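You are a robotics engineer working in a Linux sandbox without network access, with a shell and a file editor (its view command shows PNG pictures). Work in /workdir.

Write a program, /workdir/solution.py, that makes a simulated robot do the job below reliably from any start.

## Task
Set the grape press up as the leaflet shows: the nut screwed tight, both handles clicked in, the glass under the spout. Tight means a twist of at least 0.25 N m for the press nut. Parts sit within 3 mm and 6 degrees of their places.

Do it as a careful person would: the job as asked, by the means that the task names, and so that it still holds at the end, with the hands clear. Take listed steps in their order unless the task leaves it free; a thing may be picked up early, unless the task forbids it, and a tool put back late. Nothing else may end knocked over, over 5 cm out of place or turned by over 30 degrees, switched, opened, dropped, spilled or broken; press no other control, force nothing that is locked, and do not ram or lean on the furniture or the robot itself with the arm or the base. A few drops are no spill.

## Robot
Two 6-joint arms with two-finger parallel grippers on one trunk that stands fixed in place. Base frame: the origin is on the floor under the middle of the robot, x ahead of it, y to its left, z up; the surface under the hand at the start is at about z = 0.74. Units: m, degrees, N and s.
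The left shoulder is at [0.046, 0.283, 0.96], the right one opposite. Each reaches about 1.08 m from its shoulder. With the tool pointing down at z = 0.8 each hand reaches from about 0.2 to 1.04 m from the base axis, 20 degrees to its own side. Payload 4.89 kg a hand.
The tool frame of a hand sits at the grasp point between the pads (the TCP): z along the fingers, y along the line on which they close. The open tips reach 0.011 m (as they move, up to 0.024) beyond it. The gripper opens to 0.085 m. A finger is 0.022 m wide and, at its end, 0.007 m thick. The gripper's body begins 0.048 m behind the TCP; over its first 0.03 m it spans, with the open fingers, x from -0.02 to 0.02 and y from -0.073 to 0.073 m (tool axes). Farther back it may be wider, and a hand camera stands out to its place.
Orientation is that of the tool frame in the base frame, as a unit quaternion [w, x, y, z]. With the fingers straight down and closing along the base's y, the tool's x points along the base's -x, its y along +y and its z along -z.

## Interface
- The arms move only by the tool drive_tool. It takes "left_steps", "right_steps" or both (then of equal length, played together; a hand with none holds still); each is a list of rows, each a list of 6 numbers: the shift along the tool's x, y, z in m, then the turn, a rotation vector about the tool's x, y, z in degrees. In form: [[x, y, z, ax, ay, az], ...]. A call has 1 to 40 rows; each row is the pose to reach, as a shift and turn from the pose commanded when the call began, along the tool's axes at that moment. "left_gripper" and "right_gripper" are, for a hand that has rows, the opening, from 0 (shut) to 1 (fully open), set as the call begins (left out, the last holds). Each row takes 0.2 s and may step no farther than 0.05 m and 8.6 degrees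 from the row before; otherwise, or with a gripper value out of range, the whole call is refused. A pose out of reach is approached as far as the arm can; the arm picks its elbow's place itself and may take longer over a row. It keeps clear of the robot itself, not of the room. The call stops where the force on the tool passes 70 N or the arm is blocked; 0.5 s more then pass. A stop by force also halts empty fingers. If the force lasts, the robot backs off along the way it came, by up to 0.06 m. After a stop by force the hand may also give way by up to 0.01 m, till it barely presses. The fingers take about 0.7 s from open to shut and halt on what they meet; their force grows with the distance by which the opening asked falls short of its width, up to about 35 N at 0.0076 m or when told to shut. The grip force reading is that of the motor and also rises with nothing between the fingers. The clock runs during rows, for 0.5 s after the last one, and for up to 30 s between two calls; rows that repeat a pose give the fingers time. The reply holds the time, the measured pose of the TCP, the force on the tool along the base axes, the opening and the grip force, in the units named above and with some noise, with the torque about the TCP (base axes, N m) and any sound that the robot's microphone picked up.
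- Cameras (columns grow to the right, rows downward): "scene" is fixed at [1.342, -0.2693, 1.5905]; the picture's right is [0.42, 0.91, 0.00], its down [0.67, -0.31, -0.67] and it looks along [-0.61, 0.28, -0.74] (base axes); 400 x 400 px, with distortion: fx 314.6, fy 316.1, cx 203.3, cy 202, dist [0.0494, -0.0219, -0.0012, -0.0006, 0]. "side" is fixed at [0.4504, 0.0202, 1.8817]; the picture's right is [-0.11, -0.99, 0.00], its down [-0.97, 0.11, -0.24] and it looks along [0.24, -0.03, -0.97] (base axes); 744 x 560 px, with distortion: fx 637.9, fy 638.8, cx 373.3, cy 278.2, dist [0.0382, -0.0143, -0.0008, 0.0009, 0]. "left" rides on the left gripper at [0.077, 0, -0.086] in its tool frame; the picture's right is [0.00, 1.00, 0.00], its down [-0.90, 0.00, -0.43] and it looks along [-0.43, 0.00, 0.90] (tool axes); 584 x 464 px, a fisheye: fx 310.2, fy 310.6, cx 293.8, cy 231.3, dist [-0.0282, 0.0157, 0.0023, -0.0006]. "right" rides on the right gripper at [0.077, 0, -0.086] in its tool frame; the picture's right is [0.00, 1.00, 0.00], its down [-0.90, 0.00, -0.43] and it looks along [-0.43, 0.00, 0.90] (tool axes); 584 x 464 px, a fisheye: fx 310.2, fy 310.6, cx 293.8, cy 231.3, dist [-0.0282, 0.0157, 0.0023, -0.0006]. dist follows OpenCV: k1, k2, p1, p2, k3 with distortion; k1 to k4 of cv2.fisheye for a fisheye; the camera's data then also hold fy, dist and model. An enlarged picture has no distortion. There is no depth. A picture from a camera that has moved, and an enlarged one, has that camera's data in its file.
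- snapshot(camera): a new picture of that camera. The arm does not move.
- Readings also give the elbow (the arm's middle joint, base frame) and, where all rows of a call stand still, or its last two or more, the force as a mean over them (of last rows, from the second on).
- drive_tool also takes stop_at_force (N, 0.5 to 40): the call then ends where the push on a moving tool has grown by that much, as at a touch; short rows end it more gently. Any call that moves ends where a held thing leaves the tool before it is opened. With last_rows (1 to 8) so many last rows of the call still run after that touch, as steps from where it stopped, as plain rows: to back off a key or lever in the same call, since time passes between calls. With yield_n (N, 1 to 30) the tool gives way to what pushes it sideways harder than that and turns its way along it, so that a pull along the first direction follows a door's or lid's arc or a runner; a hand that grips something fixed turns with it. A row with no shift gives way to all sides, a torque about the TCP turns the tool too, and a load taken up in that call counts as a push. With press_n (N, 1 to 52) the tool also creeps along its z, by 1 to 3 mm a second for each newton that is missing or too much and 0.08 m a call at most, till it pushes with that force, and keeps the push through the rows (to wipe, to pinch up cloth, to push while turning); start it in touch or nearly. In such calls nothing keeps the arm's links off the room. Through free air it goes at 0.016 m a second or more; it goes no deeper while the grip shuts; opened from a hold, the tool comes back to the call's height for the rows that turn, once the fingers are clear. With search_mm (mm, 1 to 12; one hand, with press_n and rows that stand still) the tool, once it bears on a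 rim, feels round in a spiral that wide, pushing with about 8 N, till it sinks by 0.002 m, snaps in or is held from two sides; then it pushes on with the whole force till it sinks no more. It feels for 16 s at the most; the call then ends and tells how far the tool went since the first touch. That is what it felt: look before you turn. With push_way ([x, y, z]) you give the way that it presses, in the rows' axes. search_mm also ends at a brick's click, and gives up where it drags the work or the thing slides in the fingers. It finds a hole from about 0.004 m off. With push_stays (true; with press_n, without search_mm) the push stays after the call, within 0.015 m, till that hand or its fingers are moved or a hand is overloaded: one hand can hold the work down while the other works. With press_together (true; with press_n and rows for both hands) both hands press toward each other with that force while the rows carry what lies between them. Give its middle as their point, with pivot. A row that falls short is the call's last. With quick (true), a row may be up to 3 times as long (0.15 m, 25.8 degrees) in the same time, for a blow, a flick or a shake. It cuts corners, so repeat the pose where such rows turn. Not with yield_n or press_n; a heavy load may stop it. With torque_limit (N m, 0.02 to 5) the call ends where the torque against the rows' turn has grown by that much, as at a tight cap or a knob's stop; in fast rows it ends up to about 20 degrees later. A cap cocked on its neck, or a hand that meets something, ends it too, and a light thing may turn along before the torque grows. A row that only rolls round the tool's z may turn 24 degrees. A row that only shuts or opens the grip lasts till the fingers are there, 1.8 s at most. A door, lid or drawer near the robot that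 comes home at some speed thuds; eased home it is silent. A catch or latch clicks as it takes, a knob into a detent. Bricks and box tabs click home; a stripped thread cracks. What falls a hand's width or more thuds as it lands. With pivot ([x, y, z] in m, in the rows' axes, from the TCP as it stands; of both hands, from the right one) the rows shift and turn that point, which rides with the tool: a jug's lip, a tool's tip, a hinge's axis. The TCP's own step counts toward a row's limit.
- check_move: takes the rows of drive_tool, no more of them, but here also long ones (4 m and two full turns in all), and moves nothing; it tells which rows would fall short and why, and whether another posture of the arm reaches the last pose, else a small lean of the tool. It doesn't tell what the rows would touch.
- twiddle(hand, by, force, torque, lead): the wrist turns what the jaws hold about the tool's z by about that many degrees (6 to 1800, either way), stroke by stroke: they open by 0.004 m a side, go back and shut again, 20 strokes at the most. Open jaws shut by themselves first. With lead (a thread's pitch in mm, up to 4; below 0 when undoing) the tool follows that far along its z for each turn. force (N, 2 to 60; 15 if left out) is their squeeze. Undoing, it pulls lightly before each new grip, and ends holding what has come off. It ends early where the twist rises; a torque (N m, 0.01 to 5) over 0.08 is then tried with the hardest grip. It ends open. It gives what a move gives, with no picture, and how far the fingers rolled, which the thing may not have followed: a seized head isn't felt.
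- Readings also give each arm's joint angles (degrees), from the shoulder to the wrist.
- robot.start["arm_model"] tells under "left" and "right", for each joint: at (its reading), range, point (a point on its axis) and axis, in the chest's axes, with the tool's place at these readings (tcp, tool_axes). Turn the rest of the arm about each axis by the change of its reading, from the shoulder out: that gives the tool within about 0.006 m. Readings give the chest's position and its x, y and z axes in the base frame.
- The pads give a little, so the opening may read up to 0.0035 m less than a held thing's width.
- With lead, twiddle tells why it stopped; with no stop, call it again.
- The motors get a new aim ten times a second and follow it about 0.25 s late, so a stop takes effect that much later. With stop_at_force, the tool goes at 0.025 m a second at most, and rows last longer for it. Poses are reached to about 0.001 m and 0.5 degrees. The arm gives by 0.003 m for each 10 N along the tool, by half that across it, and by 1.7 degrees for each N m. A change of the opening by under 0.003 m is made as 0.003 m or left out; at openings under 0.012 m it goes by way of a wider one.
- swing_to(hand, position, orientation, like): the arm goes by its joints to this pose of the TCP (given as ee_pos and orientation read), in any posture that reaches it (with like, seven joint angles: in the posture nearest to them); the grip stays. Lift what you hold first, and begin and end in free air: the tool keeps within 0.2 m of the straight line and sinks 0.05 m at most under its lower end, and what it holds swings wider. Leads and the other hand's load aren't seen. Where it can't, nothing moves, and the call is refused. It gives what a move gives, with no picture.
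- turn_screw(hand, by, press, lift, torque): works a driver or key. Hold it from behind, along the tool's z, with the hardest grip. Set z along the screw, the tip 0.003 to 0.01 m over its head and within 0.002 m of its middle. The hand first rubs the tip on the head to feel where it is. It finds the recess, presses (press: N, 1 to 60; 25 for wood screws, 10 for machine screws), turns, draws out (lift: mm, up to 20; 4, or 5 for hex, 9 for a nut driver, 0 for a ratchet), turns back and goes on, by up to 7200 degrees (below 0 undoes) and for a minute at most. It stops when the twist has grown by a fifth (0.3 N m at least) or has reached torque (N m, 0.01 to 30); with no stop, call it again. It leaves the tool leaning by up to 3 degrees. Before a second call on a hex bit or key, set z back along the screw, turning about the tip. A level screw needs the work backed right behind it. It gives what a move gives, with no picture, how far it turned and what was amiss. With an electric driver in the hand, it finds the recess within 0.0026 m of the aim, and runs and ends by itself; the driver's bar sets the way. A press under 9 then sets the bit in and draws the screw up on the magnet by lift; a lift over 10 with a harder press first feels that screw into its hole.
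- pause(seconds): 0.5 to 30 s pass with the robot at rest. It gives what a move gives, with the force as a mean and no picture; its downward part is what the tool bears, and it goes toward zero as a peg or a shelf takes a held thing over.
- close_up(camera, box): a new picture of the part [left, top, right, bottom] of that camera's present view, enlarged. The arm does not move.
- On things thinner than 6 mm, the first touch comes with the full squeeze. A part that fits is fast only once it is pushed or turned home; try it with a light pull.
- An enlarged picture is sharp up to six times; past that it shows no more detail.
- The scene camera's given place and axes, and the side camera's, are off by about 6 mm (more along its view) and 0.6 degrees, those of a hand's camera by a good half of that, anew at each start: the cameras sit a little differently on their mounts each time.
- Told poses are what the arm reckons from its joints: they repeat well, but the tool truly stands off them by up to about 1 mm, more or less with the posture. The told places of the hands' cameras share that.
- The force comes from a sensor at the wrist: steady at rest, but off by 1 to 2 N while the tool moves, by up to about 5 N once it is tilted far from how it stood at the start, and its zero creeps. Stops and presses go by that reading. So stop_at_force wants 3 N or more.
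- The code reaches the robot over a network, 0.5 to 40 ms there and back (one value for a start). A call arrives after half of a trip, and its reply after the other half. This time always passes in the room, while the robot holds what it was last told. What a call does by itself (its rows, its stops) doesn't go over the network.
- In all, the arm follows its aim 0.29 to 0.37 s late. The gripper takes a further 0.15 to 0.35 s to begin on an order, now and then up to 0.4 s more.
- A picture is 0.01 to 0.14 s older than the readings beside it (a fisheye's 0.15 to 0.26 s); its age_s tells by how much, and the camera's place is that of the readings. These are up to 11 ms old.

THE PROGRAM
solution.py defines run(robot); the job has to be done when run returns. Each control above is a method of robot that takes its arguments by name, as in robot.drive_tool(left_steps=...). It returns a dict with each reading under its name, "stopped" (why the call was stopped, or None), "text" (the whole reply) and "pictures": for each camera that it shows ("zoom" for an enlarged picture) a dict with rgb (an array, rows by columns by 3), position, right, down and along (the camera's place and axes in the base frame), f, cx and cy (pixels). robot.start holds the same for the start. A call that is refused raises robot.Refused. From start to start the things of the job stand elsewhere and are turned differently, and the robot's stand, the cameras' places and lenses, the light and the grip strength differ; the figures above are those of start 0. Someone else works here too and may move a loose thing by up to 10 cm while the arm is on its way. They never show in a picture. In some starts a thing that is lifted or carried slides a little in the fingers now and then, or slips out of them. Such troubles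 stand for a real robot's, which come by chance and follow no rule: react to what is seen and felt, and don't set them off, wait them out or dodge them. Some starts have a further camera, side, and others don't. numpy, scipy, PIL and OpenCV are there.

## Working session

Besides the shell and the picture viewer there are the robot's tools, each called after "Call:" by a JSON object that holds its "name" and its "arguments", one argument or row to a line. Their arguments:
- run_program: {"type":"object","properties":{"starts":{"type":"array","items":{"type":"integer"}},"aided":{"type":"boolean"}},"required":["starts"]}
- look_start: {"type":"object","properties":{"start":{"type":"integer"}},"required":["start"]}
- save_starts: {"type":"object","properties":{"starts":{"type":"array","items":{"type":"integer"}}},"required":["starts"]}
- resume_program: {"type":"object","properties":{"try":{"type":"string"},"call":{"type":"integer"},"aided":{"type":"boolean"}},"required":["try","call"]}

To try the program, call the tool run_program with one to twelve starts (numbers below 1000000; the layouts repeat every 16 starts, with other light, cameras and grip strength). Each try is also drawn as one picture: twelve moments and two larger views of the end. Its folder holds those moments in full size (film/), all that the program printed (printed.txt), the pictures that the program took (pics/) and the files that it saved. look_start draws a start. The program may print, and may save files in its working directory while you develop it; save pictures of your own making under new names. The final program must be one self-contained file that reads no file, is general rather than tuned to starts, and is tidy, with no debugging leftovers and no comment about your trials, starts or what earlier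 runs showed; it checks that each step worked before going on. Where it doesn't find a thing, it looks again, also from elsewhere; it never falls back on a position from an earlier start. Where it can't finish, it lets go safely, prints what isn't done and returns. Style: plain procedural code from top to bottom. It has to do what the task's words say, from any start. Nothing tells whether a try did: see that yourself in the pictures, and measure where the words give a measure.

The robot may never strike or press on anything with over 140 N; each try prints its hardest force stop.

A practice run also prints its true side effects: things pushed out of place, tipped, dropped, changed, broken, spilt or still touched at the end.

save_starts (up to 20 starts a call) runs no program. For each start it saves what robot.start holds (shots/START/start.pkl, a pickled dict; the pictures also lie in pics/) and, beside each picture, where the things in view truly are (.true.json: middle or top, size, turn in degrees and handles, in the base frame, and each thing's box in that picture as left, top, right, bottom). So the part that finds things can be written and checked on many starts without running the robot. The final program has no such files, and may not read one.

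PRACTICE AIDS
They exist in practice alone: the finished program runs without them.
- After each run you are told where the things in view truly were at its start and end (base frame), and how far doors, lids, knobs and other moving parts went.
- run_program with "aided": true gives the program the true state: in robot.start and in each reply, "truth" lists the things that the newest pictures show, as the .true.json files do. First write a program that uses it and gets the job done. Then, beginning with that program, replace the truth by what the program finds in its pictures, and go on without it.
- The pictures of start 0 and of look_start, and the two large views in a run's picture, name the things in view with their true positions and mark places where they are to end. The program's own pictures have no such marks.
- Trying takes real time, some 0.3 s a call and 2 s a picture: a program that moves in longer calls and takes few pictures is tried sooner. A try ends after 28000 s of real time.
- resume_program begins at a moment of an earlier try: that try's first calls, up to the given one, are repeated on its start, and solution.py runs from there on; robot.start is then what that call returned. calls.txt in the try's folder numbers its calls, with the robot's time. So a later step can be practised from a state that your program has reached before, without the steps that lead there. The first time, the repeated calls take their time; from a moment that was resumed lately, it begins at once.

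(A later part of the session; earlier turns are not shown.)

View /workdir/v/a.png

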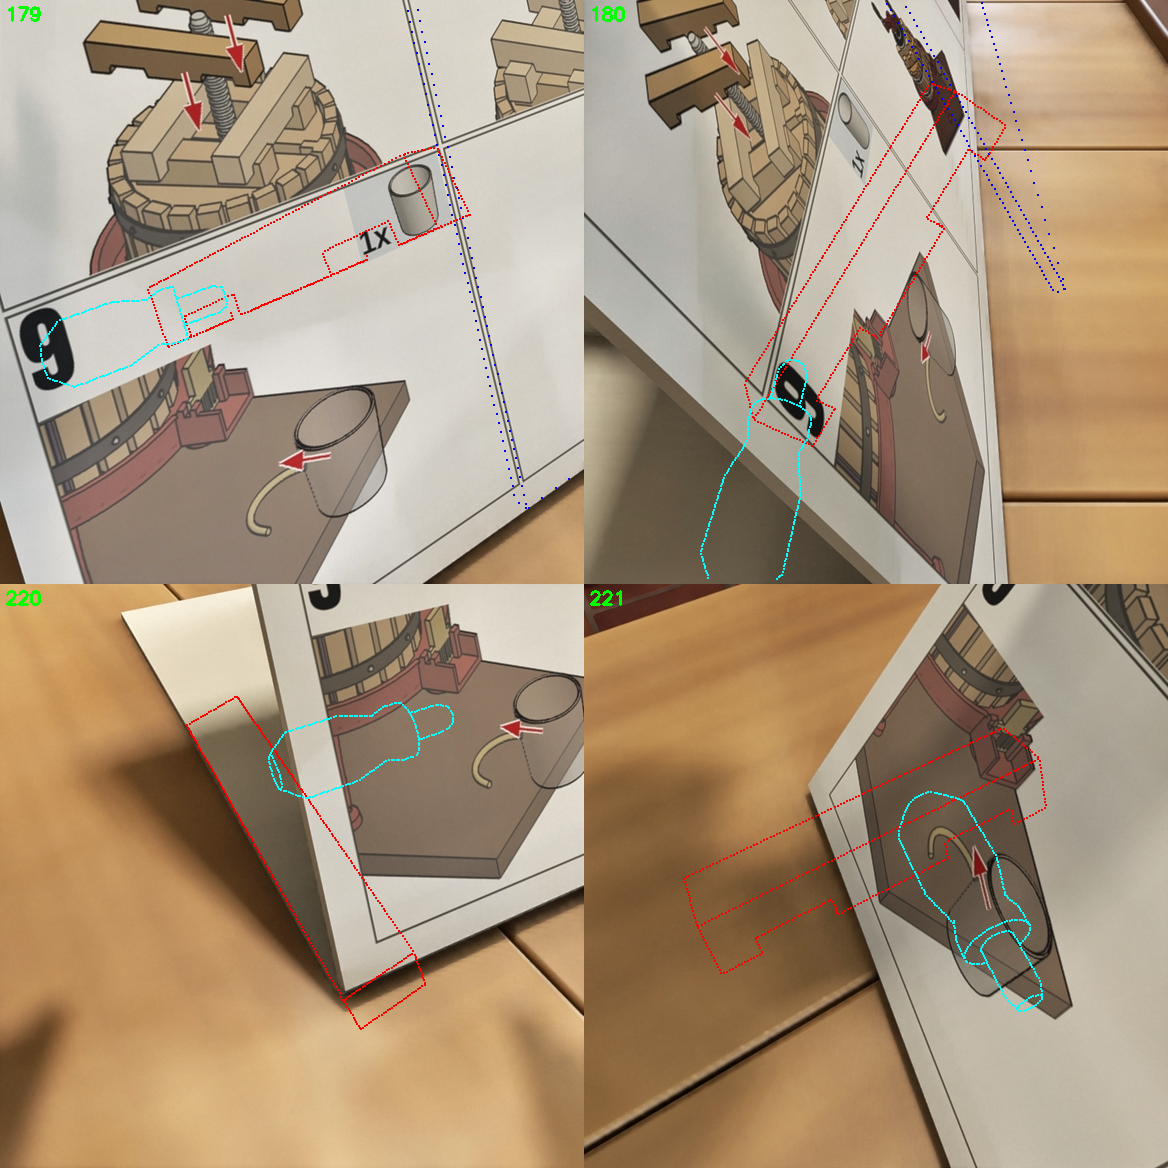

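```bash
cd /workdir && wc -l src/* && ls runs | tail -5
```

```text
   95 src/10_head.py
  124 src/20_mesh.py
   66 src/30_parts.py
   86 src/35_kinds.py
  173 src/40_fit.py
  177 src/45_search.py
  260 src/50_arm.py
  295 src/60_find.py
  415 src/70_hold.py
  321 src/80_steps.py
 2012 total
024_start54
024_start55
024_start56
024_start57
024_start61
```

```bash
cd /workdir && cat src/10_head* src/20_mesh* src/30_parts* src/35_kinds*
```

```text
"""Set up the grape press as its leaflet shows.

Every part is known as a small mesh. Its pose is found by matching the mesh's edges with enlarged
pictures of the hand cameras, which are first calibrated on the press itself. Lengths are in metres,
except in the part drawings, which are in millimetres. A pose is a 4 x 4 matrix.
"""
from collections import Counter
from functools import cache
from itertools import islice, product

import cv2
import numpy as np
from scipy.spatial.transform import Rotation

MM = 0.001
X, Y, UP = np.eye(3)


class Record:
    """A bundle of named values."""

    def __init__(self, **values):
        vars(self).update(values)


def changed(record, **values):
    return Record(**{**vars(record), **values})


# ---------------------------------------------------------------- poses

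def turn(vector):
    """The rotation matrix of a rotation vector in degrees."""
    return Rotation.from_rotvec(np.array(vector, float), degrees=True).as_matrix()


def turn_vector(matrix):
    return Rotation.from_matrix(matrix).as_rotvec(degrees=True)


def frame(place=(0, 0, 0), axes=None):
    pose = np.eye(4)
    pose[:3, 3] = place
    if axes is not None:
        pose[:3, :3] = axes
    return pose


def shift(x=0.0, y=0.0, z=0.0):
    return frame((x, y, z))


def spin(x=0.0, y=0.0, z=0.0):
    return frame(axes=turn((x, y, z)))


def raised(pose, height):
    return shift(z=height) @ pose


def inverse(pose):
    return frame(-pose[:3, :3].T @ pose[:3, 3], pose[:3, :3].T)


def apply(pose, points):
    return np.asarray(points) @ pose[:3, :3].T + pose[:3, 3]


def unit(vector):
    return vector / np.maximum(np.linalg.norm(vector, axis=-1, keepdims=True), 1e-12)


def angle_between(a, b):
    return float(np.degrees(np.arccos(np.clip(unit(a) @ unit(b), -1, 1))))


def heading(vector):
    return float(np.degrees(np.arctan2(vector[1], vector[0])))


def swing(a, b):
    """The smallest rotation that takes direction a to direction b."""
    return turn(unit(np.cross(a, b)) * angle_between(a, b))


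def nudged(pose, step):
    """The pose shifted by step[:3] and turned about its own origin by step[3:] (radians)."""
    return frame(pose[:3, 3] + step[:3], turn(np.degrees(step[3:])) @ pose[:3, :3])


def difference(pose, start):
    """The step that nudges start into pose."""
    return np.r_[pose[:3, 3] - start[:3, 3], np.radians(turn_vector(pose[:3, :3] @ start[:3, :3].T))]


# ---------------------------------------------------------------- meshes

def make_bulk(corners, pose, bore=None):
    """The box round these corners; with a bore, the upright ring round them."""
    low, high = corners.min(0), corners.max(0)
    return Record(pose=pose @ frame((low + high) / 2), half=(high - low) / 2, bore=bore)


def prism(outline, low, high, pose=np.eye(4)):
    """A counter-clockwise outline drawn out along z."""
    n = len(outline)
    corners = np.array([(x, y, z) for z in (low, high) for x, y in outline]) * MM
    faces = [list(range(n))[::-1], list(range(n, 2 * n))]
    faces += [[i, (i + 1) % n, (i + 1) % n + n, i + n] for i in range(n)]
    return apply(pose, corners), faces, make_bulk(corners, pose)


def cuboid(x0, x1, y0, y1, z0, z1, pose=np.eye(4)):
    (x0, x1), (y0, y1) = sorted((x0, x1)), sorted((y0, y1))
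    return prism([(x0, y0), (x1, y0), (x1, y1), (x0, y1)], z0, z1, pose)


def strut(start, end, width, depth, pose=np.eye(4)):
    """A bar between two points (y, z), width wide along x."""
    along = np.r_[0, np.subtract(end, start)]
    axes = frame(np.r_[0, start] * MM, spin(x=np.degrees(np.arctan2(-along[1], along[2])))[:3, :3])
    return cuboid(-width / 2, width / 2, -depth / 2, depth / 2, 0, np.linalg.norm(along), pose @ axes)


def lathe(profile, x=0.0, y=0.0, sides=24):
    """A counter-clockwise loop of (radius, height) turned about an upright axis."""
    angles = np.arange(sides) * 2 * np.pi / sides
    corners = np.array([(x + r * np.cos(a), y + r * np.sin(a), z) for r, z in profile for a in angles]) * MM
    faces = []
    for i in range(len(profile)):
        j = (i + 1) % len(profile)
        if profile[i][0] or profile[j][0]:
            faces += [[i * sides + k, i * sides + (k + 1) % sides, j * sides + (k + 1) % sides, j * sides + k]
                      for k in range(sides)]
    return corners, faces, make_bulk(corners, np.eye(4), min(r for r, _ in profile) * MM)


def tube(inner, outer, low, high, x=0.0, y=0.0, sides=24):
    return lathe([(inner, low), (outer, low), (outer, high), (inner, high)], x, y, sides)


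def skin_points(ends, triangles, area):
    """Points a few millimetres apart along the edges and over the faces."""
    spacing = max(4 * MM, np.sqrt(area.sum() / 6000))
    lines = [np.linspace(a, b, int(np.linalg.norm(b - a) / spacing) + 2) for a, b in ends]
    chance = np.random.default_rng(0)
    which = chance.choice(len(area), int(area.sum() / spacing ** 2), p=area / area.sum())
    faces = (chance.dirichlet((1, 1, 1), len(which))[:, :, None] * triangles[which]).sum(1)
    points = np.concatenate(lines + [faces])
    return points[np.unique(np.round(points / spacing * 1.5), axis=0, return_index=True)[1]]


def mesh(*solids, clear=False):
    """The edges (with the normals of their two faces), triangles, skin and bulks of some solids."""
    ends, normals, triangles = [], [], []
    for corners, faces, _ in solids:
        beside = {}
        for face in faces:
            loop = corners[face]
            after = np.roll(loop, -1, 0)
            normal = unit(np.cross(loop, after).sum(0))
            for a, b in zip(face, face[1:] + face[:1]):
                beside.setdefault((min(a, b), max(a, b)), []).append(normal)
            if len(face) == 4:
                triangles += [loop[[0, 1, 2]], loop[[0, 2, 3]]]
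            else:
                triangles += [np.array([loop.mean(0), a, b]) for a, b in zip(loop, after)]
        for pair, both in beside.items():
            if len(both) == 2:
                ends.append(corners[list(pair)])
                normals.append(both)
    ends, normals, triangles = np.array(ends), np.array(normals), np.array(triangles)
    area = np.linalg.norm(np.cross(triangles[:, 1] - triangles[:, 0], triangles[:, 2] - triangles[:, 0]), axis=1) / 2
    crease = (normals[:, 0] * normals[:, 1]).sum(1) < 0.6
    corners = np.unique(ends.reshape(-1, 3), axis=0)
    middle = (corners.min(0) + corners.max(0)) / 2
    return Record(ends=ends, normals=normals, crease=crease, triangles=triangles[area > 1e-9], clear=clear,
                  corners=corners, middle=middle, radius=np.linalg.norm(corners - middle, axis=1).max(),
                  skin=np.concatenate([corners, skin_points(ends[crease], triangles, area)]),
                  bulks=[bulk for _, _, bulk in solids])


def joined(things):
    """One mesh, for matching only, of several things at their poses."""
    return Record(ends=np.concatenate([apply(thing.pose, thing.model.ends) for thing in things]),
                  normals=np.concatenate([thing.model.normals @ thing.pose[:3, :3].T for thing in things]),
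                  triangles=np.concatenate([apply(thing.pose, thing.model.triangles) for thing in things]),
                  crease=np.concatenate([thing.model.crease for thing in things]), clear=False)


def centre_of(thing):
    return apply(thing.pose, thing.model.middle)


def depth_outside(bulk, points):
    """The distance from a bulk of points given in its frame; below zero inside it."""
    beyond = np.abs(points) - bulk.half
    if bulk.bore is not None:
        radius = np.hypot(points[:, 0], points[:, 1])
        beyond[:, 0] = np.maximum(radius - bulk.half[0], bulk.bore - radius if bulk.bore else -1)
        beyond[:, 1] = -1
    outside = np.maximum(beyond, 0)
    return np.sqrt(np.einsum("ij,ij->i", outside, outside)) + np.minimum(np.maximum.reduce(beyond.T), 0)


def clearance(points, things, limit):
    """How near the points come to the things, told up to limit."""
    low, high = points.min(0) - limit, points.max(0) + limit
    for thing in things:
        centre = apply(thing.pose, thing.model.middle)
        if np.linalg.norm(centre - np.clip(centre, low, high)) > thing.model.radius:
            continue
        local = apply(inverse(thing.pose), points)
        local = local[((local > thing.model.corners.min(0) - limit) & (local < thing.model.corners.max(0) + limit)).all(1)]
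        for bulk in thing.model.bulks if len(local) else ():
            limit = min(limit, depth_outside(bulk, apply(inverse(bulk.pose), local)).min())
    return limit


# ---------------------------------------------------------------- drawings

TABLE_HEIGHT = 0.74
BOARD_HEIGHT = 0.012
ALONG_Y = frame(axes=[[1, 0, 0], [0, 0, -1], [0, 1, 0]])
ALONG_X = frame(axes=[[0, 0, 1], [1, 0, 0], [0, 1, 0]])
BOTH = (1, -1)

BASE = cuboid(-100, 170, -95, 95, 0, 14)
TRAY = lathe([(0, 75.5), (86.9, 75.5), (86.9, 92), (82.8, 92), (82.8, 78.3), (0, 78.3)], sides=48)
SPOUT = prism([(-17.8, 74.6), (17.8, 74.6), (17.8, 92), (15.1, 92), (15.1, 78.3), (-15.1, 78.3), (-15.1, 92),
               (-17.8, 92)], 86, 111.7, ALONG_X)
POSTS = [cuboid(x, x + 3.8, 10.7 * side, 17.8 * side, 78, 96) for x in (86.6, 94.6) for side in BOTH]
RIBS = [cuboid(48 * side, 58 * side, -2.9, 2.9, 120, 145.8) for side in BOTH]
SPINDLE = lathe([(0, 120), (5.95, 120), (5.95, 221), (4.3, 225.7), (0, 225.7)], sides=16)
GRAPES = tube(0, 59, 78, 120)
BASKET = tube(58, 66, 78, 146, sides=48)
STAVES = [cuboid(58.1, 65.7, -6.4, 6.4, 78, 145.8, spin(z=15 * k)) for k in range(24)]
HOOPS = [tube(65.9, 66.5, low, low + 11.5, sides=48) for low in (88.3, 124.4)]

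TABLE = mesh(cuboid(-2000, 2000, -2000, 2000, -200, 0))
PRESS = mesh(BASE, TRAY, SPOUT, SPINDLE, GRAPES, BASKET, *RIBS, *POSTS, tube(0, 80, 14, 76))
FINE_PRESS = mesh(TRAY, SPOUT, SPINDLE, GRAPES, *RIBS, *POSTS, *STAVES, *HOOPS)
BOARD = mesh(cuboid(-145, 145, -130, 130, 0, 12))
SLANT = shift(z=3 * MM) @ spin(y=28)
LEAFLET = changed(mesh(cuboid(0, 4, -210, 210, 0, 300, SLANT)), bulks=mesh(cuboid(-6, 70, -215, 215, 0, 305, SLANT)).bulks)
LEAFLET_TOP = mesh(cuboid(0, 4, -210, 210, 38, 300, SLANT))
PRESS_TOP = mesh(TRAY, BASKET)
STAND = mesh(tube(4.7, 13, 0, 16))
HOLDER = mesh(*[cuboid(2.2 * side, 10.2 * side, -18, 18, 0, 12) for side in BOTH])

GRATE = mesh(cuboid(-1.3, 1.3, -13.9, 13.9, 0.1, 20), cuboid(-1.9, 1.9, -8.4, 8.4, 20, 37.9))
HALF_BOARD = mesh(prism([(56.2 * np.cos(a), 56.2 * np.sin(a)) for a in np.linspace(0.076, np.pi - 0.076, 17)]
                        + [(-9, 4.3), (-4.9, 8.2), (4.9, 8.2), (9, 4.3)], 0, 12),
                  cuboid(-39.4, 39.4, 18.3, 35.2, 12, 27.9))
NOTCHED_END = [(16.35, -8.85), (16.35, -3.05), (37.15, -3.05), (37.15, -8.85), (47.85, -8.85), (47.85, 8.85)]
BLOCK = mesh(prism(NOTCHED_END + [(-x, z) for x, z in NOTCHED_END[::-1]], -8.85, 8.85, ALONG_Y))
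PLATE = mesh(tube(7, 40, 0, 6, sides=32), tube(7, 16, 6, 20))
NUT = mesh(lathe([(6.6, 2.2), (8, 0), (15.1, 0), (15.1, 24), (6.6, 24)]),
           *[cuboid(14.5 * side, 40 * side, -4.9, 4.9, 7, 19) for side in BOTH],
           *[lathe([(4.5, 4), (9.5, 4), (9.5, 22), (6, 22), (4.5, 19.2)], 48 * side) for side in BOTH])
HANDLE = mesh(lathe([(0, -28), (2.8, -28), (4, -25.3), (4, -14), (8, -14), (8, -10), (6.6, -5.7), (9.5, 4), (9.5, 20),
                     (5, 26), (0, 26)]))
GLASS = mesh(lathe([(0, 0), (23, 0), (27, 52), (25, 52), (21, 5), (0, 5)], sides=32), clear=True)


def tip_reach(opening):
    """How far the finger tips stand beyond the TCP at this opening."""
    return np.sqrt(0.0575 ** 2 - (opening / 2 - 0.0057) ** 2) - 0.033


@cache
def gripper(opening):
    """The hand with its camera in the tool's frame, for an opening in whole millimetres."""
    gap, tip = opening / 2, tip_reach(opening * MM) / MM
    fingers = []
    for side in (np.eye(4), spin(z=180)):
        fingers += [cuboid(-11, 11, gap, gap + 7.5, tip - 37.5, tip, side),
                    cuboid(-8, 8, gap + 7, gap + 13, tip - 40, tip - 6, side),
                    cuboid(-14, 14, gap + 2, gap + 32, tip - 52, tip - 38, side),
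                    strut((gap + 25, tip - 46), (58, -78), 28, 20, side),
                    strut((gap + 7.5, tip - 42), (13, -80), 39, 12, side)]
    hand = mesh(*fingers, cuboid(-19.5, 19.5, -42, 42, -100, -48), tube(0, 38, -200, -98, sides=12),
                cuboid(-55, -30, -18, 18, -122, -82), cuboid(64, 101, -17, 17, -116, -78), cuboid(30, 80, -8, 8, -128, -100))
    hand.screens = mesh(*fingers).triangles
    return hand
# ---------------------------------------------------------------- kinds of things

def make_grips(point, closing, approach, width, bites, pitches, slides=(0,), cost=0):
    """Ways to hold a part round a point (mm). The fingers' foremost corners go a bite beyond that point,
    are pitched about the closing direction, and may slide along the part."""
    grips = []
    along = np.cross(closing, approach)
    for bite, pitch, slide, side in product(bites, pitches, slides, BOTH):
        way, slope = turn(closing * pitch) @ approach, np.radians(max(abs(pitch), 0.01))
        chord = (min(bite / np.tan(slope), 22 / np.cos(slope) - bite * np.tan(slope)) - bite * np.tan(slope)) / 2
        tips = (point + (slide + np.sign(pitch) * (11 * np.cos(slope) - chord)) * along
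                + (bite - 11 * np.sin(slope)) * approach)
        axes = np.array([np.cross(side * closing, way), side * closing, way]).T
        grips.append(Record(pose=frame(tips * MM - way * tip_reach(width * MM), axes), width=width * MM,
                            cost=cost + abs(pitch) / 25 + abs(slide) / 16 + (max(bites) - bite) / 8))
    return grips


def rolled_over(height, x=0, y=0):
    """A turn about a level axis at this height (mm)."""
    return shift(z=height * MM) @ spin(x, y) @ shift(z=-height * MM)


def make_kind(name, model, count=1, rests=((0, 0, 0, 360),), leans=(), twins=(), least=0.5, ways=1, grips=()):
    """A sort of thing. A rest is a usual way of lying: turns about x and y, and the range of headings to try;
    tumbles are all the others. Twins are turns after which it looks much the same; in so many ways about its z
    it is the same. It counts as seen where at least that share of its edges is borne out."""
    tumbles = [(tilt * np.cos(way), tilt * np.sin(way), 0, 360) for tilt in np.arange(20, 170, 20)
               for way in np.linspace(0, 2 * np.pi / ways, int(17 * np.sin(np.radians(tilt)) / ways) + 1, endpoint=False)]
    return Record(name=name, model=model, count=count, rests=rests, tumbles=tumbles, leans=leans, twins=twins,
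                  least=least, grips=grips, alike=[spin(z=360 * k / ways) for k in range(ways)])


ROUND = (0, 0, 0, 1)
OBLONG = (0, 0, 0, 180)
LYING = (0, 90, 0, 360)
PRESS_KIND = make_kind("press", PRESS, least=0.3)
LEAFLET_KIND = make_kind("leaflet", LEAFLET, 1, [(0, 0, -30, 30)], least=0.2)
BOARD_KIND = make_kind("parts board", BOARD, 2, [OBLONG], least=0.25)
STAND_KIND = make_kind("stand", STAND, 2, [ROUND])
HOLDER_KIND = make_kind("grate's holder", HOLDER, 1, [OBLONG], least=0.45)
GRATE_KIND = make_kind(
    "grate", GRATE, 1, [LYING], (10,), least=0.42, ways=2,
    grips=make_grips((0, 0, 31), Y, -UP, 18, (7,), (0, 10, 20, 30))
    + make_grips((2, 0, 32), Y, -X, 18, (2.8,), (0, -30, -45), cost=2)
    + make_grips((1.3, 0, 8), Y, -X, 28, (1.6,), (0, 30, 45), cost=3))
HALF_KIND = make_kind(
    "half round board", HALF_BOARD, 2, [(0, 0, 0, 360), (0, 180, 0, 360)], (10, 20), [rolled_over(6, y=180)],
    grips=make_grips((0, 26.75, 22), Y, -UP, 18, (4, 7), (0, 15, -15, 25, -25, 35, -35), (0, 10, -10, 20, -20))
    + make_grips((0, 30.3, 4), Y, UP, 52, (6,), (0, 25, -25, 45, -45), cost=2)
    + make_grips((0, 48, 6), UP, -Y, 12, (6,), (0, 35, -35), (0, 18, -18), cost=3)
    + make_grips((0, 10, 6), UP, Y, 12, (5,), (0, 35, -35), (30, -30), cost=2)
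    + [grip for side in BOTH for grip in make_grips((49 * side, 12, 6), UP, -side * X, 12, (6, 12), (0, 35, -35), cost=3)])
BLOCK_KIND = make_kind(
    "notched block", BLOCK, 4, [OBLONG], (10,), [spin(x=90 * k) for k in (1, 2, 3)], least=0.45, ways=2,
    grips=make_grips((0, 0, 4), Y, -UP, 18, (4, 9), (0, 15, 25, 35, 45), (0, -10, -20, -30))
    + make_grips((0, 0, 9), Y, -UP, 18, (4.5, 12), (0, 25, -25), (0, -40), cost=2)
    + make_grips((0, 9, 0), UP, -Y, 18, (4.5, 12), (0, 30, -30), (0, 41, -41), cost=2)
    + make_grips((0, 0, -9), Y, UP, 18, (4.5, 12), (0, 30, -30), (0, 41), cost=2))
PLATE_KIND = make_kind(
    "thrust plate", PLATE, 1, [ROUND, (180, 0, 0, 1)], (9, 17), [rolled_over(3, x=180)], least=0.45, ways=18,
    grips=make_grips((0, 0, 14), Y, -UP, 32, (5,), (0, 15, 30))
    + make_grips((0, 0, 3), Y, UP, 80, (6,), (0, 25, 45), cost=2)
    + make_grips((32, 0, 3), UP, -X, 6, (6,), (0,), cost=3))
NUT_KIND = make_kind(
    "nut", NUT, 1, [OBLONG, (90, 0, 0, 360)], (12, 25), [rolled_over(13, x=180)], ways=2,
    grips=make_grips((0, 0, 14), Y, -UP, 30.4, (8,), (0, 12, 24))
    + make_grips((0, 0, 18), Y, -UP, 30.4, (4,), (0, 24), cost=1)
    + make_grips((0, 0, 5), Y, UP, 30.4, (4,), (0, 24, 40), cost=2)
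    + make_grips((48, 0, 12), Y, UP, 19, (6,), (0, 30, -30), cost=3)
    + make_grips((48, 0, 14), Y, -UP, 19, (10,), (0, 30, -30), cost=6)
    + [grip for side in BOTH for grip in make_grips((48, 0, 13), UP, side * Y, 18, (6,), (0, 30, -30), cost=3)])
HANDLE_KIND = make_kind(
    "handle", HANDLE, 2, [LYING], (18,), [spin(x=180)], least=0.42, ways=24,
    grips=make_grips((0, 0, 12), Y, -X, 19, (6.5,), (-30, -45, -60), cost=-1)
    + make_grips((0, 0, 12), Y, -UP, 19, (8,), (0, 20))
    + make_grips((0, 0, 12), Y, -X, 19, (6.5,), (0, 20), cost=2)
    + make_grips((0, 0, -1), UP, -X, 54, (6,), (0,), (0, 7, -7), cost=3)
    + make_grips((0, 0, -12), Y, -X, 16, (5,), (0, 30), (0, -7), cost=4))
GLASS_KIND = make_kind(
    "glass", GLASS, 1, [ROUND, (0, 86, 0, 360)], (12, 25), [rolled_over(26, x=180)], least=0.38, ways=18,
    grips=make_grips((0, 0, 44), Y, -UP, 53, (14,), (0, 15, 30, 45))
    + make_grips((0, 0, 38), Y, -X, 52, (8,), (0, -30, -45), cost=2)
    + make_grips((0, 0, 8), Y, UP, 48, (10,), (0, 25, 45), cost=2))
PART_KINDS = (GRATE_KIND, HALF_KIND, BLOCK_KIND, PLATE_KIND, NUT_KIND, HANDLE_KIND, GLASS_KIND)
SEARCH_ORDER = (HALF_KIND, PLATE_KIND, NUT_KIND, STAND_KIND, HOLDER_KIND, BLOCK_KIND, HANDLE_KIND, GLASS_KIND, GRATE_KIND)
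```

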